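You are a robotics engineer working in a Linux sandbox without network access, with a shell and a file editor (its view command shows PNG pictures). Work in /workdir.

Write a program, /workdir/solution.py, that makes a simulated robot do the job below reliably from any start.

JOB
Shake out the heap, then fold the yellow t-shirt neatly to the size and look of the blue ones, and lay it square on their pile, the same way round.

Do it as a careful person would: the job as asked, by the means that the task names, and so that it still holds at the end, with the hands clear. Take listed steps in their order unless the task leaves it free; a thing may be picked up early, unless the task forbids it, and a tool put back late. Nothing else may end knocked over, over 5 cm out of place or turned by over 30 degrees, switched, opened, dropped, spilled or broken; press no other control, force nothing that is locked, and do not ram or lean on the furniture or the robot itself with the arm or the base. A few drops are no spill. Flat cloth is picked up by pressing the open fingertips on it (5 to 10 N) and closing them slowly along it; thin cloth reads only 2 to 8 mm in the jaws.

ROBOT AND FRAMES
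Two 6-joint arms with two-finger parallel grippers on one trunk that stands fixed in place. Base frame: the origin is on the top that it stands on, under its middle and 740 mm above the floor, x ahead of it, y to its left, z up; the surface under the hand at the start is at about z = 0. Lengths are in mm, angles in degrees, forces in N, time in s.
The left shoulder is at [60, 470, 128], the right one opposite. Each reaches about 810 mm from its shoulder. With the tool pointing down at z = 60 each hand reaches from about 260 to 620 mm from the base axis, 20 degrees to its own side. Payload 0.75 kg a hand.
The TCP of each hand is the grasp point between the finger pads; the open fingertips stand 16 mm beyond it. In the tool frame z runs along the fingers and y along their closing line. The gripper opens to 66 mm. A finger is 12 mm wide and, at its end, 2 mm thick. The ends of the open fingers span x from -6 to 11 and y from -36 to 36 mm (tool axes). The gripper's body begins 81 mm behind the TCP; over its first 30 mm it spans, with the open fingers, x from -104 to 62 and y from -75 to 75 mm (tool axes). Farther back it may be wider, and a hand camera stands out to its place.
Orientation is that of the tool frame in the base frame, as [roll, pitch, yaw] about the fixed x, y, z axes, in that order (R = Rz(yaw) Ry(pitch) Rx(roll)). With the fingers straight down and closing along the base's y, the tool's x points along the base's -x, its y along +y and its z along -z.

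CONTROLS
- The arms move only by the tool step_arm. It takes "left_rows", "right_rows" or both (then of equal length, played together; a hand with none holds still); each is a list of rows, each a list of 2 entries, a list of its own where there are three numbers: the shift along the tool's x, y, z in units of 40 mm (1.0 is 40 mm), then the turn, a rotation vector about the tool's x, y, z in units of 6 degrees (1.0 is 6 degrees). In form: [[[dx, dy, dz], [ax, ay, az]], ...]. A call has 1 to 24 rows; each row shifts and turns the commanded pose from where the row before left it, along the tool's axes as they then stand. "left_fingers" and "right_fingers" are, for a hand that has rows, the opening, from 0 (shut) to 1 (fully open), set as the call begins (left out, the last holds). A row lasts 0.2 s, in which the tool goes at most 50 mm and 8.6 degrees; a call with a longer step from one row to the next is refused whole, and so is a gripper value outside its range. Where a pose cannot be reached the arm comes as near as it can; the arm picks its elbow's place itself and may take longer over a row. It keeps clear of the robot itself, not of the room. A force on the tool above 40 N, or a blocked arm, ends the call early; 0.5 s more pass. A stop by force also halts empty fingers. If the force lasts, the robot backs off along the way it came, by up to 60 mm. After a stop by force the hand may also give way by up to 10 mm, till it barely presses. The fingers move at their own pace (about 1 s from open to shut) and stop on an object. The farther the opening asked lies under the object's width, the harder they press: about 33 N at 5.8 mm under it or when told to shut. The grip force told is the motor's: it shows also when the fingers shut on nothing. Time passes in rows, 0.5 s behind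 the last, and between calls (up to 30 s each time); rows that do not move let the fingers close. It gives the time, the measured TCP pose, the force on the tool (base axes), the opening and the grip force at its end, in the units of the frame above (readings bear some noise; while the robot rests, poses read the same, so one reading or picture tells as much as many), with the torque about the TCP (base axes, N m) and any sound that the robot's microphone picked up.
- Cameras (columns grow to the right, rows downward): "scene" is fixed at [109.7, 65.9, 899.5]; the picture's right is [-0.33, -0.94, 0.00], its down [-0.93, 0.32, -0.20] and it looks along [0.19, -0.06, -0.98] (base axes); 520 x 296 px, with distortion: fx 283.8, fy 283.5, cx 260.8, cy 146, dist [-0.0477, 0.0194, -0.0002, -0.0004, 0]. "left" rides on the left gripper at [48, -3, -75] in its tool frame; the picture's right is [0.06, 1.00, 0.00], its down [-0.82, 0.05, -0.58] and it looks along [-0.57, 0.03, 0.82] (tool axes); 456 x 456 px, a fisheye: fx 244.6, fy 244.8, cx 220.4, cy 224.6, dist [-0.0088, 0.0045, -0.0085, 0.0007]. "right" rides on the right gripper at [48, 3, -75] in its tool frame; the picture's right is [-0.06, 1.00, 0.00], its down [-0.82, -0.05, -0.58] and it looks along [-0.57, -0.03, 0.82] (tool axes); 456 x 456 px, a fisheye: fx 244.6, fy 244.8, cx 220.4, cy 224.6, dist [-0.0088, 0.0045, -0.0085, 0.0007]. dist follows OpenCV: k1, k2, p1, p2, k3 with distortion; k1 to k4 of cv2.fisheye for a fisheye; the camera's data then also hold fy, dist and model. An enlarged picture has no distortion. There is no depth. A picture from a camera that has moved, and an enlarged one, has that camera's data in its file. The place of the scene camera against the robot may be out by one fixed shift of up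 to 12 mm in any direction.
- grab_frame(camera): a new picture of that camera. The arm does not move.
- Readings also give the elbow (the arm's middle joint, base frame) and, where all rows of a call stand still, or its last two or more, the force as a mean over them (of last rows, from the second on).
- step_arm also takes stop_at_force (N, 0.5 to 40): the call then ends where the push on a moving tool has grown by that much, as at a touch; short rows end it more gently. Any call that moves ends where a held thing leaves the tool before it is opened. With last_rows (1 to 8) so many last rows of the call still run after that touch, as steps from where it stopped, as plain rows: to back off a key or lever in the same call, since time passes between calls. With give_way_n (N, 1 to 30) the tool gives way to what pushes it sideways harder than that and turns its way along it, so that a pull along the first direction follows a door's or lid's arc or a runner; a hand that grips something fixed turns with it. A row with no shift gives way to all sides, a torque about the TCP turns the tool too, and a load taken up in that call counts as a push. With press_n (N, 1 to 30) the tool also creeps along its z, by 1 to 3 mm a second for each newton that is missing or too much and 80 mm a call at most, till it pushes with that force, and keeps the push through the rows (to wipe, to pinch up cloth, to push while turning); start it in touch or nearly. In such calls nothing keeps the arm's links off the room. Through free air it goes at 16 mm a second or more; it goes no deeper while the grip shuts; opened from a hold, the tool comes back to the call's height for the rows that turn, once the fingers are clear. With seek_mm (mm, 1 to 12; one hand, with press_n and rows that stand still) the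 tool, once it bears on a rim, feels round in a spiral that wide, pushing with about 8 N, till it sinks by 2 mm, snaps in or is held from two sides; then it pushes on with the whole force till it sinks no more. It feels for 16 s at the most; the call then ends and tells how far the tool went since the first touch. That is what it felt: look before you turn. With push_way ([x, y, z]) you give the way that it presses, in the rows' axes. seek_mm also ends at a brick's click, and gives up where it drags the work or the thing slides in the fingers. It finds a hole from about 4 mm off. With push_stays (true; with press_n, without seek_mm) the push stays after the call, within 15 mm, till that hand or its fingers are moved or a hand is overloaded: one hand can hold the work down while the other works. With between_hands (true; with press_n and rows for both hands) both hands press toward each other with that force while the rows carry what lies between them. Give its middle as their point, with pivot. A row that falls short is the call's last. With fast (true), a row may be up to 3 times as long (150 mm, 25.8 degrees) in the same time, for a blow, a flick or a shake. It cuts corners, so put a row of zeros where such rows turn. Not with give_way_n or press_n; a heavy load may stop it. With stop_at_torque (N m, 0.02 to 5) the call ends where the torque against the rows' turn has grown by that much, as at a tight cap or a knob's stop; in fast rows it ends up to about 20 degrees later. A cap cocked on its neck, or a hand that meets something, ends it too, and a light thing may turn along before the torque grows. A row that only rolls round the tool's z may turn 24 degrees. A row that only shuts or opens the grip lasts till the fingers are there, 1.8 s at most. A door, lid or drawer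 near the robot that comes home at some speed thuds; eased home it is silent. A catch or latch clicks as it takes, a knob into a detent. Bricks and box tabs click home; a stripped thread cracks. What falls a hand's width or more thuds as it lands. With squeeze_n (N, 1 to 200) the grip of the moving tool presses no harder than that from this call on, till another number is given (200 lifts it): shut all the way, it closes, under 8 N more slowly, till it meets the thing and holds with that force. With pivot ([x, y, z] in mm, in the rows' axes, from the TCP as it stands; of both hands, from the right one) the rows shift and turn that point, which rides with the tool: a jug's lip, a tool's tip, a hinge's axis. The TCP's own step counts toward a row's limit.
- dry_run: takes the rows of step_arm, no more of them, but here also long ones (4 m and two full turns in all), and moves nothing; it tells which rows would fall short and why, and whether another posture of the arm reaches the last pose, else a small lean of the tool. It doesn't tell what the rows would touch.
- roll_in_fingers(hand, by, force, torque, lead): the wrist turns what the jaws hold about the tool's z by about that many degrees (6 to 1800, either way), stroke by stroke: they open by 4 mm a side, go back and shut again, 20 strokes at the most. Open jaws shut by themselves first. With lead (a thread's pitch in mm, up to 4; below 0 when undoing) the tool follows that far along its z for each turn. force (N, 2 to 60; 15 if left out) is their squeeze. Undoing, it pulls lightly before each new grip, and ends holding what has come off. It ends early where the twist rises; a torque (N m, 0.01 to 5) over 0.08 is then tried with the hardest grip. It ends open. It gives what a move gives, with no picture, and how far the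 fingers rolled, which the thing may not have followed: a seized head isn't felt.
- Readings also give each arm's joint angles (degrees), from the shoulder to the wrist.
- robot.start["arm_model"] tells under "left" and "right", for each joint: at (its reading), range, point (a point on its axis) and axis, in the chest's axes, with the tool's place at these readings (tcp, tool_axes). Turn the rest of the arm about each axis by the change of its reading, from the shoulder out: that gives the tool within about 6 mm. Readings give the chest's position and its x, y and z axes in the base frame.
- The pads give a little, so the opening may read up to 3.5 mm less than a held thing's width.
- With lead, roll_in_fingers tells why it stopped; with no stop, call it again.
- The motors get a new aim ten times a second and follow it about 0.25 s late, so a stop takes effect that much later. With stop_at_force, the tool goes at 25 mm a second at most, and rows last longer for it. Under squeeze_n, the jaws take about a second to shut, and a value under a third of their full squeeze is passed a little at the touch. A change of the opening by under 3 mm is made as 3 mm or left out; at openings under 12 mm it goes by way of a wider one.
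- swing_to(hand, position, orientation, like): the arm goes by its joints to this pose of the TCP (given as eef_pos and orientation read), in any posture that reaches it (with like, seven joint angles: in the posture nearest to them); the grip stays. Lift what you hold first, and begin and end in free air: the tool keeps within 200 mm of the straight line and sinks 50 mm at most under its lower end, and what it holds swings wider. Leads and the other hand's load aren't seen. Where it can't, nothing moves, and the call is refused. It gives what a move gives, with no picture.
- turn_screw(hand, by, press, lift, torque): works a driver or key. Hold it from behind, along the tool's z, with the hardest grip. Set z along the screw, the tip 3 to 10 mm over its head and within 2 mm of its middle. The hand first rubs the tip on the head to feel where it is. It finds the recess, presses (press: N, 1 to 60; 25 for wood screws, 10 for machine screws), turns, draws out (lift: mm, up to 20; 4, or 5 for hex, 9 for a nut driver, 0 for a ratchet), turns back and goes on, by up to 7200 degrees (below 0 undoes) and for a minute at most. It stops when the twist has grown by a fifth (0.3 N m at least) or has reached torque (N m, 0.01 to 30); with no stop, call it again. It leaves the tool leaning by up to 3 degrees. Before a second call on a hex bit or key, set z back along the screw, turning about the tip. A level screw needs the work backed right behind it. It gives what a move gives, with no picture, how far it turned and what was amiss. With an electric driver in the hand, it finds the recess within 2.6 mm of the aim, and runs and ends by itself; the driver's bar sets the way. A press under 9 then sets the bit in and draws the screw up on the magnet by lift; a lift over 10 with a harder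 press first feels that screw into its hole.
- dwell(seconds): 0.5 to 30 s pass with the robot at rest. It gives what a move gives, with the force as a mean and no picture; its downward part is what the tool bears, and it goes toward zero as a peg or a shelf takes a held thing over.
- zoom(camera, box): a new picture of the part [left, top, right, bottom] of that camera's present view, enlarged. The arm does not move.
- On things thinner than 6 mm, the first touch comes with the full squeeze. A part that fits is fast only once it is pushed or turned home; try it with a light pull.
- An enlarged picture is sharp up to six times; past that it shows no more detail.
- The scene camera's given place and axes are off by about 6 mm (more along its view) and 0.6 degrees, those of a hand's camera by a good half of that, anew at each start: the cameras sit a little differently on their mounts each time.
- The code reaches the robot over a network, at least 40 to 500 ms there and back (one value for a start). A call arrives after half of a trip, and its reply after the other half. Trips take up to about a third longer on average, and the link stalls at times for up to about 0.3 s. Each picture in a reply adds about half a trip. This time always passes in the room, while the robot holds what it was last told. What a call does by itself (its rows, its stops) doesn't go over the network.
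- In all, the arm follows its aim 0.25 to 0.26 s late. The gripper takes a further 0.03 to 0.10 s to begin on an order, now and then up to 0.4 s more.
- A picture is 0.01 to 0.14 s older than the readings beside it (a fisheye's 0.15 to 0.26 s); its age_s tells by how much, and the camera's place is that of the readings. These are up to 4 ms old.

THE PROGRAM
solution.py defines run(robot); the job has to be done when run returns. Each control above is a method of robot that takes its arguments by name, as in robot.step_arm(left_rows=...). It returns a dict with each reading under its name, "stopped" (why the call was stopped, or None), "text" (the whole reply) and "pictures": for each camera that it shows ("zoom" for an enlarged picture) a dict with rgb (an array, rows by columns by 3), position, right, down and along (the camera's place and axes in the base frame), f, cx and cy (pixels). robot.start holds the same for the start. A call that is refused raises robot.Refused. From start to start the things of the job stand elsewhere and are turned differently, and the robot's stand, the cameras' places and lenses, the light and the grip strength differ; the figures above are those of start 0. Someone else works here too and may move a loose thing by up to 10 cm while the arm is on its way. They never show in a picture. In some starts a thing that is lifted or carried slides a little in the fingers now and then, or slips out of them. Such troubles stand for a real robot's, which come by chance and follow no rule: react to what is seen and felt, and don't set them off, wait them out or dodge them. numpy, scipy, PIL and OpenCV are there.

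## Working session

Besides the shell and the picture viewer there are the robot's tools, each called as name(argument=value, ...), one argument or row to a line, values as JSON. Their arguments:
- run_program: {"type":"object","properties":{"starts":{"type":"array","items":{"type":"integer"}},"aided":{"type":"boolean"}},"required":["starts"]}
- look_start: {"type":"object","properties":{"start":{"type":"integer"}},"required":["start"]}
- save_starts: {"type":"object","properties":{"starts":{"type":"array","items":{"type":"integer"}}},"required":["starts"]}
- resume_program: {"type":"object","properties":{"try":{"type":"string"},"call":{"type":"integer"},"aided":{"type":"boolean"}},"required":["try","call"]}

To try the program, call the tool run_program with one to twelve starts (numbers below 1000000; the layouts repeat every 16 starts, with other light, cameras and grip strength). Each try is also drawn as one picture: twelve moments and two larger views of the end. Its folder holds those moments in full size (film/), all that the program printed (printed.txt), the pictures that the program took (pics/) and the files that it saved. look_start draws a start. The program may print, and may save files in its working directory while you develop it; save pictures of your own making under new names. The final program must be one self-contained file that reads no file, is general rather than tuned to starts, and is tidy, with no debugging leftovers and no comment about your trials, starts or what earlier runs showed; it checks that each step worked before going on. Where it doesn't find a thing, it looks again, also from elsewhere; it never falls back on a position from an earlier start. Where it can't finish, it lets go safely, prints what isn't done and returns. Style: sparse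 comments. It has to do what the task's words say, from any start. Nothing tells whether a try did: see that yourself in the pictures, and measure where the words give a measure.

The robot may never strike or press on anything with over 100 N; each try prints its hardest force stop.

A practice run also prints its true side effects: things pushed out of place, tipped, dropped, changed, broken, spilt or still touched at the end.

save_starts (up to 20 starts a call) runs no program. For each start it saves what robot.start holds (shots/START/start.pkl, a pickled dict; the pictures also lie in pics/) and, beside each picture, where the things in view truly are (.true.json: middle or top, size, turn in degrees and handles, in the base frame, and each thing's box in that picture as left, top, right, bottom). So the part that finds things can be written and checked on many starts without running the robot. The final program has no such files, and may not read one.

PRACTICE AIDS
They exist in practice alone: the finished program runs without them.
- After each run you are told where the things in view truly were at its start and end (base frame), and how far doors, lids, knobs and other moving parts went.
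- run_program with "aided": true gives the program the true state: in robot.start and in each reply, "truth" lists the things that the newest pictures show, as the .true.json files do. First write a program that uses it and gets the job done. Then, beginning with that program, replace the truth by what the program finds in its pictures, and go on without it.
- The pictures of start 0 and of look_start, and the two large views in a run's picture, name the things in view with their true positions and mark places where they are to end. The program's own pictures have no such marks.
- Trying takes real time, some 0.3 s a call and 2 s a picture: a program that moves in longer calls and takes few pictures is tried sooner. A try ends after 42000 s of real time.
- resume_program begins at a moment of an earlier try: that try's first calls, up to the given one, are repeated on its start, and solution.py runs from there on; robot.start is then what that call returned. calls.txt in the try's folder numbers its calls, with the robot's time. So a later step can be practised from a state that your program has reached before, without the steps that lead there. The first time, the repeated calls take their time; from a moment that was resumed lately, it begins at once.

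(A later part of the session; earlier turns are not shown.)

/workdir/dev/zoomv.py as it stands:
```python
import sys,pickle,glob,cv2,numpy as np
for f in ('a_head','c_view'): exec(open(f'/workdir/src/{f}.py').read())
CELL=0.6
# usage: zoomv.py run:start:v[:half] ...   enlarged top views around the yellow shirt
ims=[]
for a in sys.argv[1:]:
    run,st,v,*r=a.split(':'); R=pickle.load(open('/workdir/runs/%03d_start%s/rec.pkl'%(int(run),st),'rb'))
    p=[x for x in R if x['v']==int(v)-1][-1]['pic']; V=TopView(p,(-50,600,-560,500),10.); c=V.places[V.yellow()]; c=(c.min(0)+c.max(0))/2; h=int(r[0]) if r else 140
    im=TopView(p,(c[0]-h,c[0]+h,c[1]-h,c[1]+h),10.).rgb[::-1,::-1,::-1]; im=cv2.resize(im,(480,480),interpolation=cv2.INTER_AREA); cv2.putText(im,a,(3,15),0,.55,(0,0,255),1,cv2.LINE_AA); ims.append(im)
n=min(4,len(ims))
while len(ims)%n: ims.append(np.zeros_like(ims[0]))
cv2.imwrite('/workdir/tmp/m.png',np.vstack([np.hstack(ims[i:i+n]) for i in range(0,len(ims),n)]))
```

```bash
cd /workdir; python3 - <<'E'
import cv2,numpy as np
fs=['023_start12/v07_half','023_start12/v18_laid','024_start12/v09_half','026_start12/v08_half','026_start12/v16_laid','027_start12/v08_half','027_start12/v16_laid1','027_start12/v17_laid','029_start12/v01_half','029_start12/v10_laid']
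ims=[]
for f in fs:
    im=cv2.imread('runs/'+f+'.png')
    if im.shape[:2]==(340,440):
        m=cv2.cvtColor(im,cv2.COLOR_BGR2HSV); k=(m[...,0]>13)&(m[...,0]<32)&(m[...,1]>112); c=np.argwhere(k).mean(0).astype(int); im=im[c[0]-85:c[0]+85,c[1]-85:c[1]+85]
    im=cv2.resize(im,(380,380),interpolation=cv2.INTER_CUBIC); cv2.putText(im,f[:3]+f[11:],(3,15),0,.5,(0,0,255),1); ims.append(im)
cv2.imwrite('tmp/m.png',np.vstack([np.hstack(ims[:5]),np.hstack(ims[5:])]))
E
grep -h -B1 -A1 'truth' runs/027_start12/log.txt | cut -c1-250 | tail -22
```

```text
    truth {'own_corners': [[194, -143, 17], [201, -164, 11], [286, 168, 10], [209, 191, 11]], 'neck': [252, 257, 2], 'lies_open': 0.49, 'top_z': 35, 'corners': [[346, 242, 7], [156, 248, 5], [138, -163, 5], [287, -165, 10]]}
strip [array([-105.,   89.]), array([-80.,  87.]), array([-59.,  88.])] 5.836317366197534 442.9164979752773
--
<v07> dragged area 724
    truth {'own_corners': [[190, -186, 166], [190, -205, 182], [275, 40, 10], [197, 60, 12]], 'neck': [238, 127, 2], 'lies_open': 0.41, 'top_z': 185, 'corners': [[274, -233, 160], [332, 116, 7], [142, 116, 5], [179, -245, 146]]}
neck [228.63 123.  ]
--
<v08> half area 409
    truth {'own_corners': [[178, -23, 10], [211, 42, 17], [275, 48, 10], [197, 69, 11]], 'neck': [238, 134, 2], 'lies_open': 0.28, 'top_z': 46, 'corners': [[303, -87, 20], [332, 123, 6], [142, 124, 5], [138, -77, 15]]}
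<v09> pile [ 315. -380.] -19 0.963 0.95 [(array([ 323., -369.,   31.]), -18.0), (array([ 313., -370.,   10.]), -21.0)]
--
  [41 t=298.4 +56] 17r  R[ 204 -321  290] F[2 4 3] w4.6 g32.8 
    truth {'own_corners': [[215, -304, 192], [207, -340, 134], [154, -338, 125], [215, -332, 110]], 'neck': [170, -301, 61], 'lies_open': 0.1, 'top_z': 296, 'corners': [[266, -326, 147], [197, -247, 250], [131, -377, 82], [203, -407, 263]]}
  [44 t=303.1 +47] 13r  R[ 418 -397   72] F[-8  0  2] w4.6 g33.2 
    truth {'own_corners': [[362, -372, 54], [298, -327, 45], [258, -381, 58], [275, -352, 47]], 'neck': [221, -319, 59], 'lies_open': 0.25, 'top_z': 84, 'corners': [[439, -347, 47], [265, -261, 43], [190, -408, 43], [415, -481, 59]]}
  [47 t=305.8 +23] 2r  R[ 419 -396   70] F[-6 -1  0] w29.5 g0.0 
--
<v16> laid1
    truth {'own_corners': [[362, -373, 56], [299, -326, 45], [257, -383, 55], [277, -352, 47]], 'neck': [219, -322, 58], 'lies_open': 0.26, 'top_z': 88, 'corners': [[440, -344, 68], [265, -259, 43], [188, -408, 42], [419, -484, 52]]}
  [52 t=315.6 +2] 5r  R[ 210 -558  314] F[-2  3 -4] w65.6 g0.2 
<v17> laid [-134. -104.] [94. 79.] [(array([ 323., -369.,   31.]), -18.0), (array([ 313., -370.,   10.]), -21.0)]
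    truth {'own_corners': [[362, -373, 56], [299, -326, 45], [257, -383, 55], [277, -352, 47]], 'neck': [219, -322, 58], 'lies_open': 0.26, 'top_z': 88, 'corners': [[440, -344, 68], [265, -259, 43], [188, -408, 42], [419, -484, 52]]}
```

View /workdir/tmp/m.png

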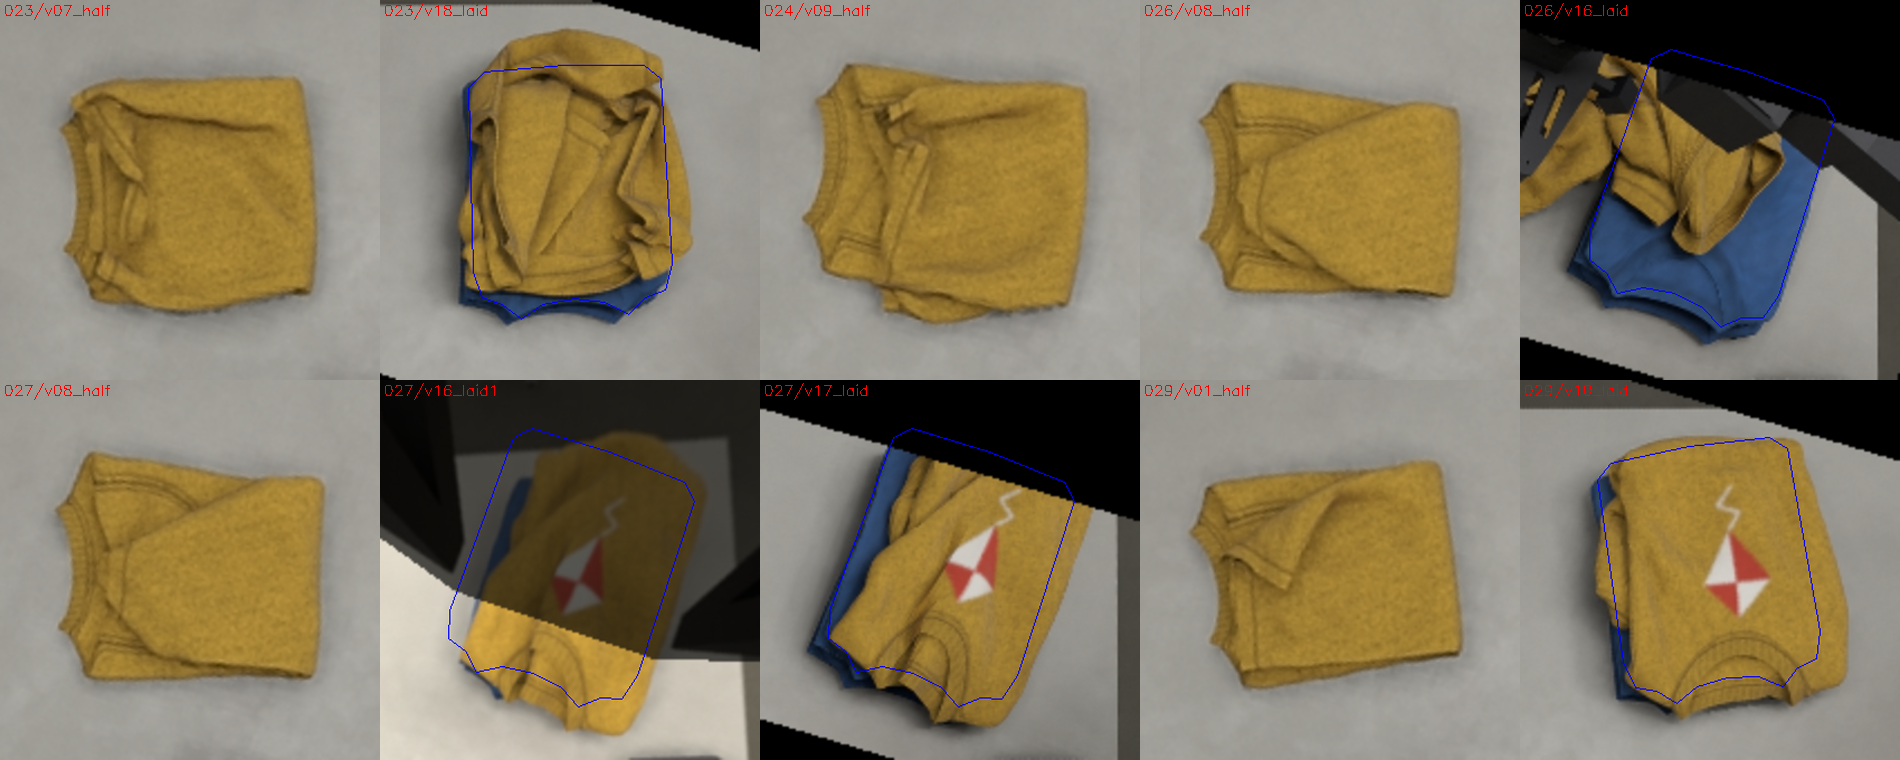

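```bash
cd /workdir; for i in 1 4 5; do echo "=== x$i"; cat dev/x$i.py | cut -c1-300; done; ls runs; ls runs/014_start0 runs/018_start12 runs/019*/ | head -120
```

```text
=== x1
XC,YC=255.,330.
def at(u,v): return np.array([XC-u,YC-v])
def see(H,tag):
    P=H.look(); t=H.robot.yellow(); log(tag,'area',int(len(P)*4/100),view=H.scene,marks=[c for c in t['own_corners']]); H.robot.tell(); return P
def protrusion(H):
    m=H.cloth.astype('u1'); k=cv2.getStructuringElement(cv2.MORPH_ELLIPSE,(45,45))
    core=cv2.morphologyEx(m,cv2.MORPH_OPEN,k)>0
    d=ndimage.distance_transform_edt(~core)*H.cloth*(np.linalg.norm(H.scene.places,axis=-1)>105)
    return H.scene.places[np.unravel_index(d.argmax(),d.shape)]
def far_end(H,P,frm):
    return H.inside(P[np.linalg.norm(P-frm[:2],axis=1).argmax()])
def diagonal(H):
    A=H.arms; P=see(H,'rope'); a=A.tip('left'); e=far_end(H,P,a); L=min(distance(a,e),505); log('length',distance(a,e))
    a0=heading(a[:2]-e); H.pinch({'right':(e,a0)})
    dx=max(0,min(130,(L-400)*1.4)); ends={'right':np.array([110,-120.]),'left':np.array([110+dx,-120+np.sqrt(L*L-dx*dx)])}
    H.spread(ends,{'left':-60.,'right':70.}); H.release(); A.park()
def exposed(H,c):
    d=ndimage.distance_transform_edt(H.cloth)*CELL
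    return H.scene.at(d,np.array([c[:2]]))[0]<16 and c[2]<25
def side(H,S,K,shake):
    A=H.arms; a0=heading(S-K); ends={'left':at(228,125),'right':at(146,428)}; a1=heading(ends['left']-ends['right'])
    H.pinch({'left':(S,a0-a1-90),'right':(K,a0-a1+90)})
    yaws={h:np.clip(A.yaw[h]+wrap(a1-a0),*r) for h,r in (('left',(-150,40)),('right',(-40,150)))}
    H.spread(ends,yaws,shake); H.release(); A.park()
def unfold(H):
    A=H.arms; A.park(); see(H,'heap')
    H.trail(H.inside(protrusion(H))); P=see(H,'rope'); e=far_end(H,P,A.tip('left')); H.release(['left'])
    H.trail(e,False); diagonal(H)
def flatten(H):
    A=H.arms; lays=0
    for cycle in range(6):
        try:
            P=see(H,'laid'); t=H.robot.yellow(); C=np.array(t['own_corners'],float); c=C[:,:2]
            back=np.sum(c[:,0]*np.roll(c[:,1],-1)-c[:,1]*np.roll(c[:,0],-1))<0
            if lays and back and t['lies_open']>=0.9: return True
            for s,k in ((2,1),(3,0)):
                if exposed(H,C[s]) and exposed(H,C[k]) and C[s,1]>C[k,1]+40 and distance(C[s],C[k])>180:
                    log('side',s); side(H,H.inside(c[s]),H.inside(c[k]),t['lies_open']<.8); lays+=1; break
            else:
                s=max((2,3),key=lambda s:exposed(H,C[s])*1000+C[s,0]); log('sleeve',s,exposed(H,C[s]))
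                H.trail(H.inside(c[s]) if exposed(H,C[s]) else H.inside(protrusion(H)),False); diagonal(H)
        except Setback as e:
            log('SETBACK',e); H.release(); A.park()
def folds(H):
    A=H.arms; t=H.robot.yellow(); c=np.array(t['own_corners'])[:,:2]; N=np.array(t['neck'][:2]); v=unit((c[0]+c[1])/2-N); u=np.array([v[1],-v[0]]); O=N-17*v
    E=90; k=8; a=heading(u)
    for sg,s,h in ((1,2,1),(-1,3,0)):
        S=H.inside(c[s],20); K=H.inside(c[h],20); H.pinch({'left':(S,a+90),'right':(K,a+90)})
        to=lambda p:p-sg*u*(2*(sg*(p-O)@u-E)-k)
        H.turn_over({'left':to(S),'right':to(K)}); H.release(); A.park(); see(H,'side')
    P=H.scene.places[H.cloth]; pu=(P-O)@u; pv=(P-O)@v; um=np.median(pu); mid=np.abs(pu-um)<15; v0,v1=pv[mid].min(),pv[mid].max(); log('strip',np.percentile(pu,[1,99]),v0,v1)
    collar=START%2==0
    G=O+u*um+v*(v0+16 if collar else v1-16); T=O+u*um+v*(v1-33 if collar else v0+10)
    H.pinch({'left':(G,a+(90 if START%4<2 else 0))}); H.turn_over({'left':T}); H.release(['left']); A.park(); P=see(H,'half')
    pu=(P-O)@u; pv=(P-O)@v; um=np.median(pu); mid=np.abs(pu-um)<40; log('pack',np.percentile(pu,[1,99]),pv.min(),pv.max())
    G=O+u*um+v*(pv[mid].min()+18 if collar else pv[mid].max()-18)
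    pile=max((t for t in H.robot.start['truth'] if 'blue' in t['name']),key=lambda t:t['centre'][2]); n=along(pile['yaw']-90); pc=np.array(pile['centre'][:2])
    H.pinch({'right':(G,a+(90 if START%8<4 else 0))},opening=.75,height=6)
    turn=wrap(heading(n)-heading(-v)); y=A.yaw['right']+turn
    A.move({'right':[(*(G+(v*50 if collar else -v*50)),110),(*(G+(v*120 if collar else -v*120)),260)]})
    A.move({'right':[(*(pc-n*125),290)]},{'right':y}); H.robot.grab_frame(camera='scene')
    A.move({'right':[(*(pc-n*105),258),(*(pc-n*45),232),(*(pc+n*20),175),(*(pc+n*70),110),(*(pc+n*96),56)]},pace=36); H.release(['right'])
    A.move({'right':[(*(pc+n*96),130),(*(pc+n*60),260)]},{'right':heading(n)},rest=1)
    log('pile',pile,view=H.hand_look('right',(pc[0]-190,pc[0]+190,pc[1]-190,pc[1]+190),45)); H.robot.tell()
def run(robot):
    H=Handler(Spy(robot))
    if START%3==1: H.close=lambda hands:(H.arms.stay(hands,5,0.,press_n=PRESS))
    if START%3==2: H.close=lambda hands:H.arms.play({h:[(H.arms.command[h][0]-[0,0,2],H.arms.command[h][1])]*3 for h in hands},0.)
    try: unfold(H)
    except Setback as e: log('SETBACK',e); H.release(); H.arms.park()
    if flatten(H) or 'mock' in os.getcwd():
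        try: folds(H)
        except Setback as e: log('SETBACK',e); H.release(); H.arms.park()
=== x4
def lie_now(H,tag):
    H.look(); L=fit_lie(H.scene,H.cloth,False); see(H,tag,L.parts()); log(L.values.round(1),round(L.fit,3)); return L
def far_of(L): return 1 if L.across[0]>0 else -1
def layers(H,L):
    A=H.arms; sg=far_of(L); a=heading(L.across); close=H.close
    for k,u in enumerate((105,35,-35)):
        G=edge_along(H,L.place([sg*u,400]),L.down)-L.down*15
        if k==1: H.close=lambda hands:A.stay(hands,8,0.,press_n=12)
        if k==2:
            def slow(hands):
                A.stay(hands,3,press_n=14)
                for f in (.75,.6,.45,.3,0.): A.stay(hands,2,f,press_n=14)
            H.close=slow
        H.pinch({'right':(G,a+90)},opening=(.6,1.,.9)[k]); H.close=close
        A.move({'right':[(*(G-L.down*15),30),(*(G-L.down*35),55)]},rest=1); H.robot.grab_frame(camera='right'); log('layers',k,A.width('right'))
        A.move({'right':[(*(G+L.down*4),12)]}); H.release(['right']); A.move({'right':[(*G,60)]})
    A.park(); see(H,'tested')
def far_lay(H,L,top,hem,x,shake):
    A=H.arms; sg=far_of(L); a=heading(L.across)
    S=L.place(np.multiply(top,(sg,1))); S=edge_along(H,S+L.down*25,-L.down)+L.down*19
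    K=L.place(np.multiply(hem,(sg,1))); K=edge_along(H,K-L.down*25,L.down)-L.down*14
    n=distance(top,hem); log('grips',S.round(),K.round(),distance(S,K),n)
    H.pinch({'left':(S,a+90),'right':(K,a+90)})
    H.spread({'left':np.array([x+hem[0]-top[0],-150+n]),'right':np.array([x,-150.])},{'left':-90.,'right':90.},shake)
    H.release(sweep=(-22,0),opening=.35); A.park()
def side_fold(H,L,E=91):
    A=H.arms; sg=far_of(L); u=L.across*sg; a=heading(u)
    S=H.inside(L.place(SLEEVE_TIP*(sg,1)),20); K=edge_along(H,L.place([sg*100,420]),u)-u*8
    H.pinch({'left':(S,a+90),'right':(K,a+90)})
    def to(p):
        d=sg*L.locate(p)[0]; return p-u*(d-(2*E-(d-20)+8))
    H.turn_over({'left':to(S),'right':to(K)}); H.release(sweep=-u*30,opening=.35); A.park(); see(H,'side')
def hem_fold(H,L,F=226):
    A=H.arms; v=L.down; sg=far_of(L); u=L.across*sg; q=L.locate(H.scene.places[H.cloth]); top=q[:,1].min()
    lo,hi=np.percentile(sg*q[q[:,1]>370,0],[1,99]); log('strip',np.percentile(q[:,0],[1,99]),top,q[:,1].max(),lo,hi)
    mid=np.median(sg*q[q[:,1]<200,0]); G={h:edge_along(H,L.place([sg*w,350]),v)-v*14 for h,w in (('left',hi-24),('right',lo+24))}
    H.pinch({h:(G[h],0) for h in HANDS},opening=.55,lean=22,height=4)
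    half=(hi-lo)/2-24-6
    H.turn_over({h:L.place([sg*(mid+k*half),2*(top+F)-L.locate(G[h])[1]+10]) for h,k in zip(HANDS,(1,-1))},arch=.8)
    H.release(opening=.45); A.move({h:[A.tip(h)+(0,0,70)] for h in HANDS}); A.move({'left':[(330,380,150)],'right':[(190,20,150)]}); A.park(); see(H,'half')
def carry(H,L,pc,n):
    A=H.arms; v=L.down; q=L.locate(H.scene.places[H.cloth]); log('pack',np.percentile(q[:,0],[1,99]),q[:,1].min(),q[:,1].max())
    G=edge_along(H,L.place([np.median(q[:,0]),150]),v)-v*6
    H.pinch({'right':(G,heading(v)+90)},opening=.7,height=4)
    turn=wrap(heading(n)-heading(-v)); y=A.yaw['right']+turn
    A.move({'right':[(*(G-v*30),100),(*(G-v*80),200),(*(G-v*110),280)]}); H.robot.grab_frame(camera='scene')
    A.move({'right':[(*(pc-n*125),295)]},{'right':y}); H.robot.grab_frame(camera='scene')
    A.move({'right':[(*(pc-n*105),258),(*(pc-n*45),232),(*(pc+n*20),175),(*(pc+n*70),110),(*(pc+n*100),56)]},pace=36); H.release(['right'],sweep=n*20,opening=.5)
    pile_view(H,pc,n)
def run(robot):
    H=begin(robot,[(0,3,3.9),(9,-7,2.6)]); A=H.arms
    L=lie_now(H,'flat'); layers(H,L)
    far_lay(H,L,(132,64),(142,423),110,True); L=lie_now(H,'front')
    far_lay(H,L,(94,47),(94,423),150,False); see(H,'one')
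    P=H.scene.places[H.cloth]; L=Lie(np.percentile(P[:,0],2)+91,P[:,1].max()-220,-90); see(H,'one',L.parts())
    side_fold(H,L); hem_fold(H,L); carry(H,L,PC,PN)
=== x5
def lie_now(H,tag):
    H.look(); L=fit_lie(H.scene,H.cloth,False); see(H,tag,L.parts()); log(L.values.round(1),round(L.fit,3)); return L
def far_of(L): return 1 if L.across[0]>0 else -1
def line_grips(H,L,sg,top,hem):
    S=L.place(np.multiply(top,(sg,1))); S=edge_along(H,S+L.down*25,-L.down)+L.down*17
    K=L.place(np.multiply(hem,(sg,1))); K=edge_along(H,K-L.down*25,L.down)-L.down*14
    log('grips',S.round(),K.round(),distance(S,K),distance(top,hem)); return S,K
def side_lay(H,L,sg,top,hem,x,shake):
    A=H.arms; a=heading(L.across); S,K=line_grips(H,L,sg,top,hem); n=np.clip(distance(S,K),distance(top,hem),distance(top,hem)+12)-4
    H.pinch({'left':(S,a+90),'right':(K,a+90)})
    H.spread({'left':np.array([x+hem[0]-top[0],-150+n]),'right':np.array([x,-150.])},{'left':-90.,'right':90.},shake)
    H.release(sweep=(-22,0),opening=.35); A.park()
def tuck(H,L):
    A=H.arms; sg=far_of(L); u=L.across*sg; a=heading(u); S,K=line_grips(H,L,sg,(92,45),(92,423))
    W={h:distance(p,edge_along(H,p+L.down*d,-u)-L.down*d) for h,p,d in (('left',S,40),('right',K,-20))}; log('widths',W)
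    H.pinch({'left':(S,a+90),'right':(K,a+90)},shift=-u*18)
    path=((160,55),(120,120),(60,158),(20,165),(25,132),(75,75),(115,35),(145,18),(170,13))
    A.move({h:[(*(p+u*(x*W[h]/188-W[h])),z) for x,z in path] for h,p in (('left',S),('right',K))},pace=40)
    H.release(sweep=u*22,opening=.35); A.park()
def halve(H,L,F=247):
    A=H.arms; v=L.down; sg=far_of(L); u=L.across*sg; q=L.locate(H.scene.places[H.cloth]); top=q[:,1].min()
    lo,hi=np.percentile(sg*q[abs(q[:,1]-top-F)<20,0],[0,100]); log('strip',np.percentile(q[:,0],[1,99]),top,q[:,1].max(),lo,hi)
    G={h:L.place([sg*w,top+F]) for h,w in (('left',hi-17),('right',lo+17))}; a=heading(u)
    H.pinch({h:(G[h],a) for h in HANDS},height=4,leans={'left':-u*18,'right':u*14})
    path=((0,120),(0,215),(-110,250),(-105,225),(-40,165),(35,85),(85,35),(120,18))
    A.move({h:[(*(G[h]+v*d),z) for d,z in path] for h in HANDS},pace=40)
    H.release(sweep=v*22,opening=.35); A.move({'left':[(380,200,150)],'right':[(190,-220,150)]}); A.park()
def carry(H,L,pc,n):
    A=H.arms; v=L.down; q=L.locate(H.scene.places[H.cloth]); log('pack',np.percentile(q[:,0],[1,99]),q[:,1].min(),q[:,1].max())
    G=edge_along(H,L.place([np.median(q[:,0]),np.median(q[:,1])]),v)-v*30
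    H.pinch({'right':(G,heading(v)+90)},opening=.7,height=8)
    turn=wrap(heading(n)-heading(v)); y=A.yaw['right']+turn
    A.move({'right':[(*(G-v*30),100),(*(G-v*90),200),(*(G-v*130),280)]})
    A.move({'right':[(*(pc-n*125),285)]},{'right':y}); H.robot.grab_frame(camera='scene')
    A.move({'right':[(*(pc-n*110),245),(*(pc-n*45),205),(*(pc+n*20),145),(*(pc+n*65),85),(*(pc+n*92),58)]},pace=36); H.release(['right'],sweep=n*22,opening=.4)
    pile_view(H,pc,n)
def run(robot):
    H=begin(robot,[(0,3,3.9),(9,-7,2.6)]); A=H.arms
    L=lie_now(H,'flat'); side_lay(H,L,far_of(L),(132,62),(142,423),125,False); L=lie_now(H,'front')
    side_lay(H,L,-far_of(L),(94,45),(94,423),160,False); L=lie_now(H,'one')
    P=H.scene.places[H.cloth]; L=Lie(np.percentile(P[:,0],2)+91,P[:,1].max()-220,-90)
    tuck(H,L); see(H,'strip'); halve(H,L); see(H,'half'); carry(H,L,PC,PN)
002_start1
003_start0
004_start0
005_start0
006_start0
006_start1
006_start10
006_start11
006_start2
006_start3
006_start4
006_start5
006_start6
006_start7
006_start8
006_start9
007_start0
007_start1
007_start14
007_start2
007_start3
007_start6
008_start7
009_start7
011_start7
012_start0
013_start12
014_start0
014_start10
014_start12
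014_start13
014_start15
014_start2
014_start3
014_start4
014_start5
014_start7
014_start8
014_start9
015_start12
016_start12
017_start0
018_start12
019_start12
020_start12
021_start12
022_start12
023_start12
024_start12
025_start12
026_start12
027_start12
028_start12
029_start12
runs/014_start0:
calls.txt
film
film.png
log.txt
pics
printed.txt
rec.pkl
solution.py
v01_heap.png
v02_sight.png
v03_rope.png
v04_sight.png
v05_rope.png
v06_sight.png
v07_laid.png
v08_sight.png
v09_rope.png
v10_sight.png
v11_laid.png
v12_sight.png
v13_sight.png
v14_laid.png
v15_sight.png
v16_sight.png
v17_laid.png
v18_sight.png
v19_sight.png
v20_laid.png
v21_sight.png
v22_sight.png
v23_laid.png
v24_sight.png
v25_sight.png

runs/018_start12:
calls.txt
film
film.png
log.txt
pics
printed.txt
rec.pkl
solution.py
v01_flat.png
v02_sight.png
v03_sight.png
v04_sight.png
v05_tested.png
v06_sight.png
v07_sight.png
v08_front.png
v09_sight.png
v10_sight.png
v11_one.png
v12_one.png
v13_sight.png
v14_sight.png
v15_side.png
v16_sight.png
v17_sight.png
v18_half.png
v19_sight.png
v20_pile.png

runs/019_start12/:
calls.txt
film
film.png
log.txt
pics
printed.txt
rec.pkl
solution.py
v01_flat.png
v02_sight.png
v03_sight.png
v04_front.png
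v05_sight.png
v06_sight.png
v07_one.png
v08_sight.png
v09_sight.png
v10_strip.png
v11_sight.png
v12_sight.png
v13_half.png
v14_sight.png
v15_pile.png
```

```bash
cd /workdir; cat dev/mock.py; for d in runs/014_*; do echo $d $(ls $d/v*.png | xargs -n1 basename | grep -v sight | tr '\n' ' '); done
```

```text
import sys,pickle,json,numpy as np,importlib.util,os,time
from scipy.spatial.transform import Rotation as Rot
src=open('/workdir/dev/lib0.py').read().split('class Rig')[0]; exec(src)
class Mock:
    class Refused(Exception): pass
    def __init__(s,n=0):
        s.start=pickle.load(open(f'/workdir/shots/{n}/start.pkl','rb')); s.r={k:v for k,v in s.start.items() if k!='pictures'}
        s.truth=json.load(open(f'/workdir/shots/{n}/pics/000_scene.true.json'))['things']; s.start['truth']=s.truth; s.r['truth']=s.truth
        s.c={h:(np.array(s.r[h+'_eef_pos'],float),Rot.from_euler('xyz',s.r[h+'_orientation'],degrees=True)) for h in HANDS}; s.t=0; s.n=0
    def step_arm(s,**k):
        s.n+=1; assert s.n<900
        L={len(k[h+'_rows']) for h in HANDS if h+'_rows' in k}; assert len(L)==1 and 1<=min(L)<=24,L
        s.t+=0.7+0.2*min(L); m=3 if k.get('fast') else 1
        for h in HANDS:
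            p,R=s.c[h]
            for i,(d,a) in enumerate(k.get(h+'_rows',[])):
                assert np.linalg.norm(d)*40<=50*m and np.linalg.norm(a)*6<=8.6*m,(d,a)
                p=p+R.apply(d)*40; R=R*Rot.from_rotvec(np.array(a)*6,degrees=True); q=joints(h,p,R.as_matrix())
                if not(170<q['D']<600 and q['q2']<68 and -100<q['q6']<122 and abs(q['q7'])<172): print('MOCK unreachable',s.n,h,i,p.round(),{a:round(b) for a,b in q.items()})
            if 'press_n' in k and h+'_rows' in k and p[2]<45: p=np.array([p[0],p[1],16.])
            s.c[h]=(p,R); s.r[h+'_eef_pos']=p.tolist(); s.r[h+'_orientation']=R.as_euler('xyz',degrees=True).tolist()
            s.r[h+'_force']=[0,0,11 if 'press_n' in k else 0]
            if h+'_fingers' in k: s.r[h+'_grip_width']=max(3.5,66*k[h+'_fingers'])
        s.r['time_s']=round(s.t,1)
        return dict(s.r,stopped=None,text='')
    def dwell(s,seconds): return dict(s.r,stopped=None,text='')
    def grab_frame(s,camera):
        if camera=='scene' and os.environ.get('SCENE'):
            run,k=os.environ['SCENE'].split(':'); r=[r for r in pickle.load(open(run+'/rec.pkl','rb')) if r['n']==int(k)][0]; return dict(pictures={camera:r['pic']},truth=r['truth'],stopped=None)
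        return dict(pictures={camera:s.start['pictures'][camera]},truth=s.truth,stopped=None)
    def zoom(s,camera,box):
        if SEQ:
            import glob
            run,st,v=(SEQ.pop(0) if len(SEQ)>1 else SEQ[0]).split(':'); R=pickle.load(open(glob.glob('/workdir/runs/%03d_start%s'%(int(run),st))[0]+'/rec.pkl','rb'))
            r=[r for r in R if r['v']==int(v)-1 and r['name']=='zoom'][-1]; return dict(pictures={'zoom':r['pic']},truth=r['truth'],stopped=None)
        return dict(pictures={'zoom':s.start['pictures'][camera]},truth=s.truth,stopped=None)
SEQ=sys.argv[2:]
if __name__=='__main__':
    n=int(sys.argv[1]) if len(sys.argv)>1 else 0
    d=f'/workdir/tmp/mock_start{n}'; os.makedirs(d,exist_ok=True); os.chdir(d); open('log.txt','w')
    sp=importlib.util.spec_from_file_location('sol','/workdir/solution.py'); M=importlib.util.module_from_spec(sp); sp.loader.exec_module(M)
    M.register=lambda *a:(np.zeros(2),1.0)
    r=Mock(n); t=time.time(); M.run(r); print('mock done',r.n,'calls',round(r.t),'s; cpu',round(time.time()-t,1))
runs/014_start0 v01_heap.png v03_rope.png v05_rope.png v07_laid.png v09_rope.png v11_laid.png v14_laid.png v17_laid.png v20_laid.png v23_laid.png
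runs/014_start10 v01_heap.png v03_rope.png v05_rope.png v07_laid.png v09_rope.png v11_laid.png v13_rope.png v15_laid.png v18_laid.png v20_rope.png v22_laid.png v24_rope.png v26_laid.png v28_rope.png
runs/014_start12 v01_heap.png v03_rope.png v05_rope.png v07_laid.png v10_laid.png v13_laid.png v16_laid.png v19_side.png v22_side.png v24_half.png v26_pile.png
runs/014_start13 v01_heap.png v03_rope.png v05_rope.png v07_laid.png v09_rope.png v11_laid.png v14_laid.png v16_rope.png v18_laid.png v20_rope.png v22_laid.png v25_laid.png v27_rope.png
runs/014_start15 v01_heap.png v03_rope.png v05_rope.png v07_laid.png v09_rope.png v11_laid.png v13_rope.png v15_laid.png v18_laid.png v20_rope.png v22_laid.png v24_rope.png v26_laid.png v28_rope.png
runs/014_start2 v01_heap.png v03_rope.png v05_rope.png v07_laid.png v09_rope.png v11_laid.png v14_laid.png v16_rope.png v18_laid.png v20_rope.png v22_laid.png v24_rope.png v26_laid.png
runs/014_start3 v01_heap.png v03_rope.png v05_rope.png v07_laid.png v09_rope.png v11_laid.png v12_laid.png v13_laid.png v14_laid.png v15_laid.png
runs/014_start4 v01_heap.png v03_rope.png v05_rope.png v07_laid.png v09_rope.png
runs/014_start5 v01_heap.png v03_rope.png v05_rope.png v07_laid.png v09_rope.png v11_laid.png v14_laid.png v16_rope.png v18_laid.png v21_laid.png v23_rope.png v25_laid.png v27_rope.png
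runs/014_start7 v01_heap.png v03_rope.png v05_rope.png v07_laid.png v09_rope.png v11_laid.png v14_laid.png v16_rope.png v18_laid.png v20_rope.png v22_laid.png v24_rope.png v26_laid.png
runs/014_start8 v01_heap.png v03_rope.png v05_rope.png v07_laid.png v09_rope.png v11_laid.png v13_rope.png v15_laid.png v18_laid.png v20_rope.png v22_laid.png v25_laid.png
runs/014_start9 v01_heap.png v03_rope.png v05_rope.png v07_laid.png v09_rope.png v11_laid.png v13_rope.png v15_laid.png v18_laid.png v21_laid.png v24_laid.png
```

```bash
cd /workdir; python3 dev/vs.py 14 0,2,3,5,7,8 'heap|rope|laid' 160 '0:10' r; cp tmp/m.png tmp/m1.png;  python3 dev/vs.py 14 4,9,10,12,13,15 'heap|rope|laid' 160 '0:10' r
```

```text
(972, 1970, 3)
(972, 1970, 3)
```

View /workdir/tmp/m1.png

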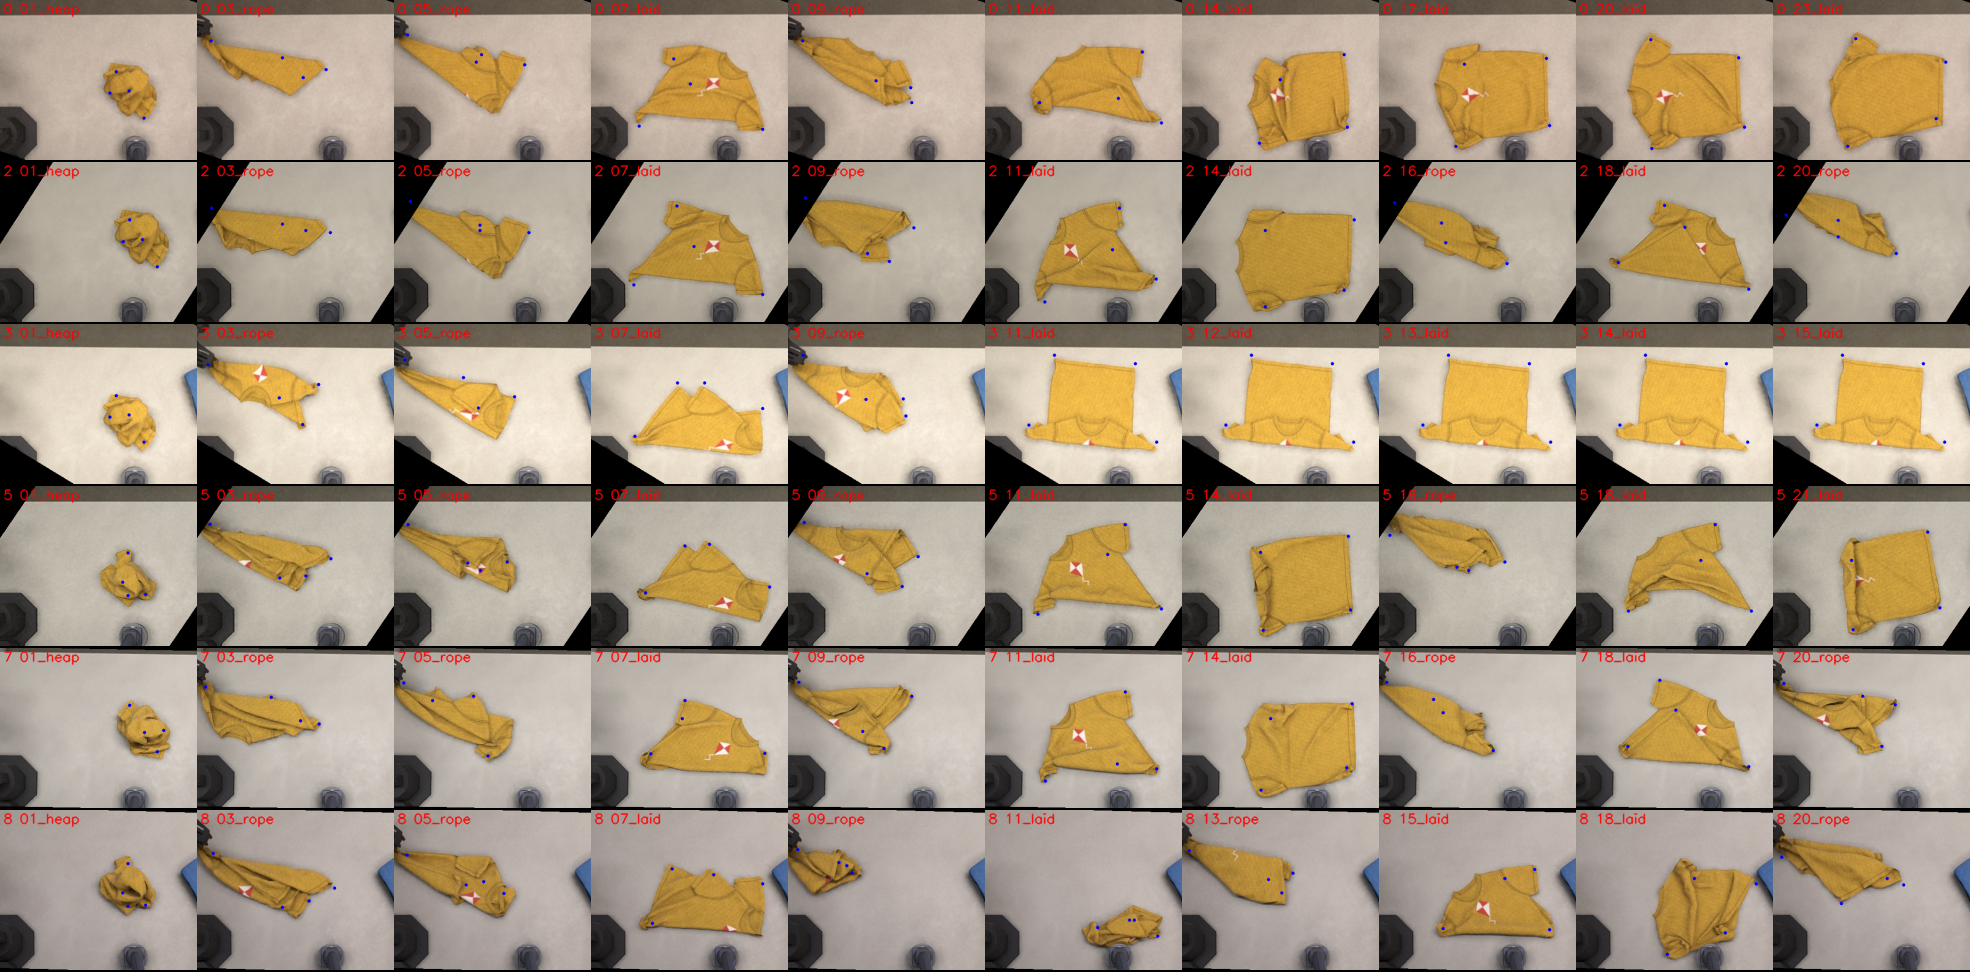

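View /workdir/tmp/m.png

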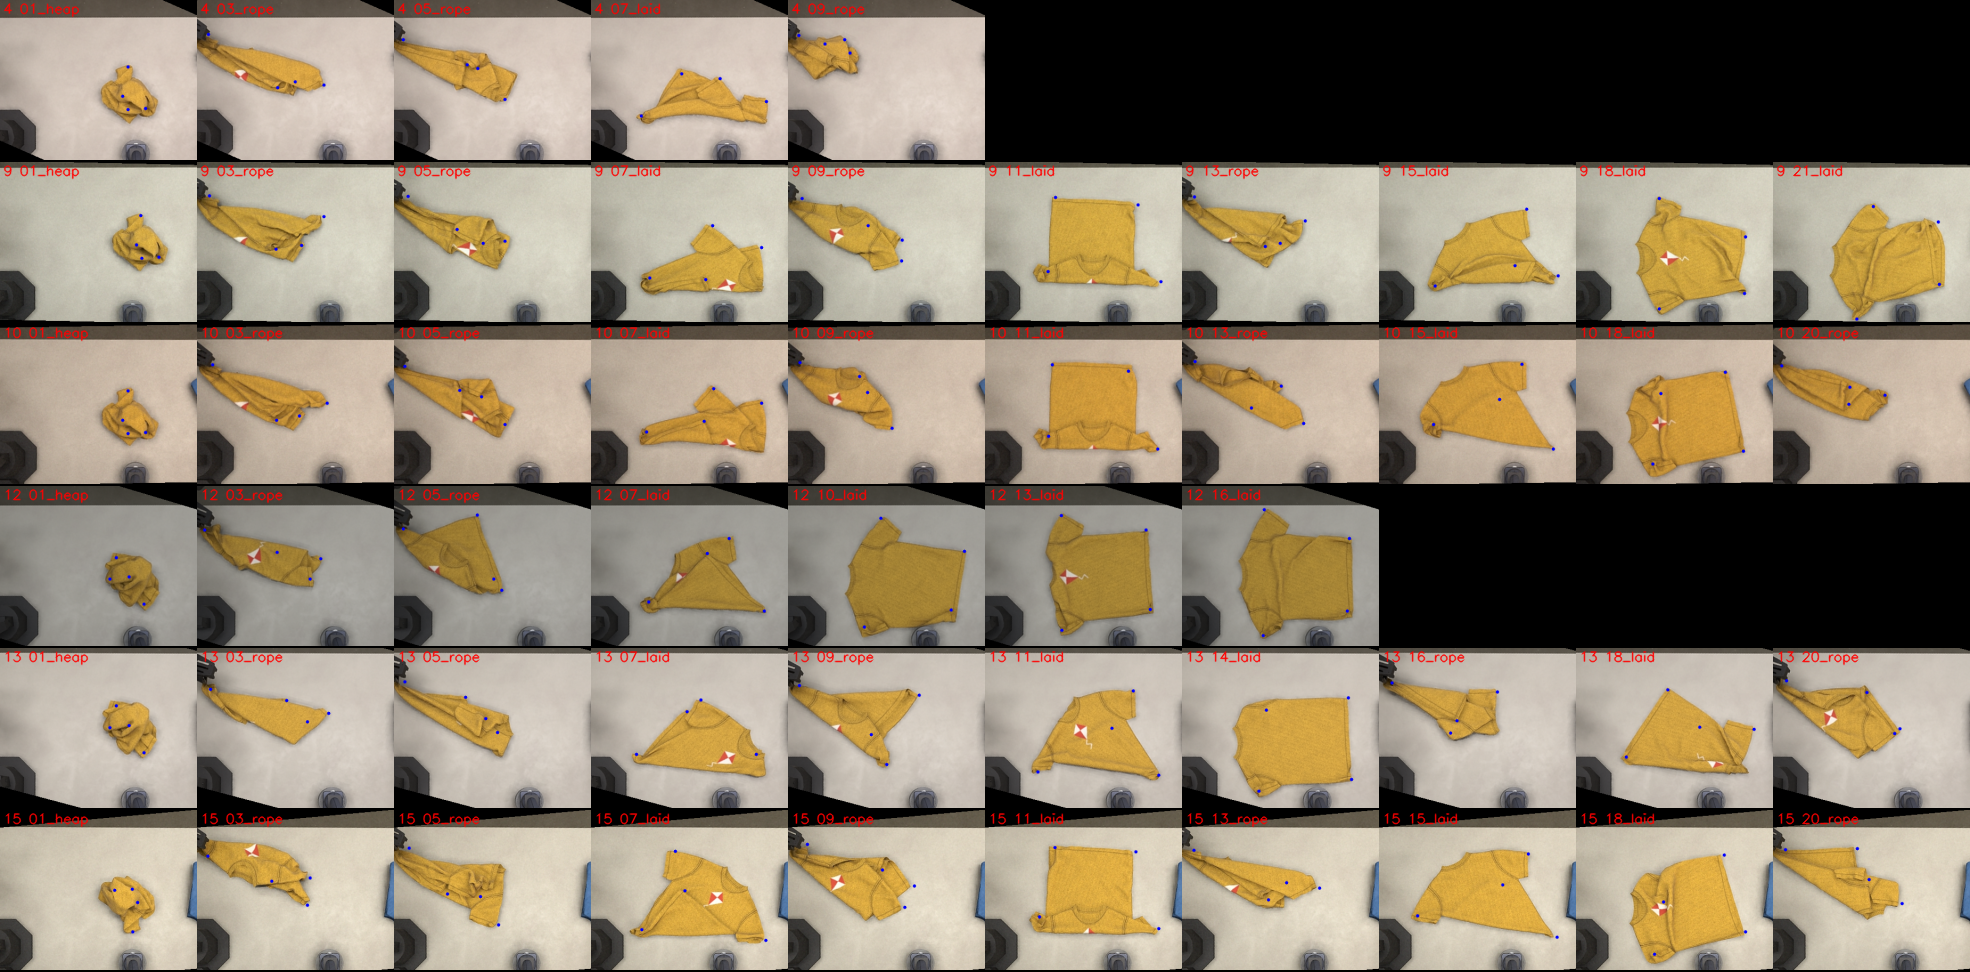

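```bash
cd /workdir; python3 dev/zoomv.py 18:12:1:290 18:12:5:290 18:12:8:290 18:12:11:290 19:12:1:290 19:12:4:290 19:12:7:290 14:0:20:290; sed -n 1,200p runs/018_start12/log.txt | cut -c1-200 | sed -n 26,70p
```

```text
<v04> sight right [ 140. -116.] [10.  8.] 0.92 [ 13.  -13.    2.9]
  [27 t=151.8 +4] 2r  R[ 144 -138   20] F[2 4 1] w59.3 g0.0 
  [28 t=153.6 +15] 4r P R[ 144 -136   19] F[ 1  0 13] w59.3 g0.1 
  [29 t=155.1 +14] 3r P R[ 144 -135   19] F[ 1  0 17] w59.3 g0.1 
  [30 t=156.5 +13] 2r P R[ 143 -133   19] F[ 1  0 15] w49.6 g0.8 
  [31 t=158.0 +13] 2r P R[ 143 -132   19] F[ 0  0 14] w40.0 g1.4 
  [32 t=159.6 +15] 2r P R[ 143 -132   19] F[ 0  0 16] w28.1 g0.9 
  [33 t=161.2 +13] 2r P R[ 143 -132   19] F[-1  0 14] w18.6 g1.6 
  [34 t=163.2 +18] 2r P R[ 143 -132   19] F[ 0 -1 16] w4.2 g32.8 
  [35 t=164.7 +14] 3r  R[ 147 -111   61] F[ 0 -4 -1] w4.1 g32.3 
layers 2 4.1
  [37 t=166.6 +12] 2r  R[ 139 -147   21] F[ 2  6 -3] w4.1 g33.9 
  [38 t=168.3 +16] 2r  R[ 139 -148   20] F[ 2  6 -1] w39.0 g0.1 
  [39 t=169.6 +8] 2r  R[ 140 -147   62] F[ 0  1 -4] w39.0 g0.0 
  [40 t=172.5 +2] 10r  R[ 267 -519  222] F[-4  1 -4] w39.0 g0.1 
<v05> tested area 1373
    truth {'own_corners': [[314, -172, 13], [40, -140, 9], [41, 201, 18], [450, 148, 4]], 'neck': [222, 267, 2], 'lies_open': 0.91, 'top_z': 26, 'corners': [[450, 148, 4], [7, 207, 9], [40, -140, 9], 
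grips [347. 201.] [ 317. -133.] 335.1492204973779 359.1392487601432
  [42 t=176.2 +2] 11r  L[356 185  59] F[ 0 -1  2] w39.8 g0.0 R[ 321 -141   42] F[1 0 2] w39.0 g0.0 
<v06> sight left [347. 201.] [0. 2.] 0.99 [0.  3.  3.9]
<v07> sight right [ 317. -133.] [ -4. -14.] 0.987 [  3.  -21.    2.8]
  [45 t=178.7 +3] 2r  L[343 202  31] F[ 2 -2  1] w39.8 g0.2 R[ 322 -138   20] F[1 0 3] w39.0 g0.1 
  [46 t=180.4 +15] 4r P L[344 201  23] F[0 0 1] w39.8 g0.1 R[ 323 -137   19] F[ 0  0 10] w39.2 g0.2 
  [47 t=181.9 +13] 3r P L[345 200  19] F[-1  1 11] w40.0 g0.4 R[ 323 -137   19] F[-1  0  8] w39.2 g0.2 
  [48 t=183.6 +17] 4r  L[346 198  19] F[-2  1 13] w4.0 g11.7 R[ 323 -136   18] F[ 0  1 10] w2.2 g33.3 
  [49 t=187.1 +34] 13r  L[485 207 416] F[ 1 -1 -2] w3.9 g11.1 R[ 493 -156  424] F[5 4 2] w2.2 g33.2 
  [50 t=190.1 +26] 9r F L[477 211 427] F[-6  3 -8] w3.9 g11.8 R[ 488 -158  433] F[-8 -3 -8] w2.2 g33.2 
  [51 t=194.9 +40] 20r  L[122 213  26] F[ 1 -6 -1] w3.9 g11.0 R[ 121 -158   26] F[ 1  7 -2] w2.2 g33.0 
  [52 t=196.5 +12] 2r  L[122 216  25] F[ 1 -4 -2] w22.8 g0.0 R[ 121 -160   25] F[ 1  5 -2] w23.2 g0.0 
  [53 t=198.0 +11] 3r  L[ 92 218  59] F[ 0  0 -3] w22.8 g0.2 R[  88 -165   59] F[ 0  0 -4] w23.2 g0.1 
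  [54 t=201.0 +4] 10r  L[267 501 182] F[-4 -1 -3] w22.8 g0.0 R[ 277 -510  229] F[-3  1 -4] w23.2 g0.1 
<v08> front area 1329
    truth {'own_corners': [[97, -167, 12], [402, -161, 8], [479, 165, 8], [209, 163, 7]], 'neck': [234, 261, 2], 'lies_open': 0.89, 'top_z': 24, 'corners': [[489, 163, 9], [111, 237, 12], [92, -167, 2
[ 243.3   51.4  270.7    0.  1000. ] 0.888
grips [335. 227.] [ 340. -155.] 382.00000000000006 376.0
  [57 t=205.6 +3] 11r  L[337 209  50] F[0 0 3] w39.8 g0.0 R[ 346 -146   50] F[0 0 2] w39.2 g0.0 
<v09> sight left [335. 227.] [-4. -2.] 0.971 [0.  1.  3.7]
<v10> sight right [ 340. -155.] [0. 0.] 0.967 [ 7.  -7.   2.7]
  [60 t=208.1 +3] 2r  L[338 228  23] F[ 0 -2  2] w39.8 g0.0 R[ 345 -159   24] F[0 1 2] w39.2 g0.0 
  [61 t=209.8 +16] 4r P L[339 228  19] F[-1  1 13] w40.0 g1.0 R[ 346 -158   19] F[-1  0 13] w39.3 g0.3 
  [62 t=211.5 +18] 4r  L[341 226  19] F[-2  2 15] w3.9 g7.6 R[ 348 -156   18] F[ 0  0 12] w4.2 g9.9 
  [63 t=215.0 +36] 13r  L[490 230 419] F[ 2 -1 -3] w3.6 g6.7 R[ 494 -162  418] F[1 1 0] w4.0 g9.1 
  [64 t=219.8 +48] 19r  L[156 229  22] F[ 3 -3  2] w3.6 g7.5 R[ 161 -158   22] F[3 6 1] w4.0 g9.3 
  [65 t=221.5 +18] 2r  L[154 230  22] F[ 1 -3  2] w22.6 g0.1 R[ 159 -160   21] F[2 3 0] w22.9 g0.1 
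  [66 t=223.1 +14] 3r  L[125 238  59] F[ 1  0 -2] w22.6 g0.0 R[ 128 -166   57] F[ 1  0 -3] w23.0 g0.1 
```

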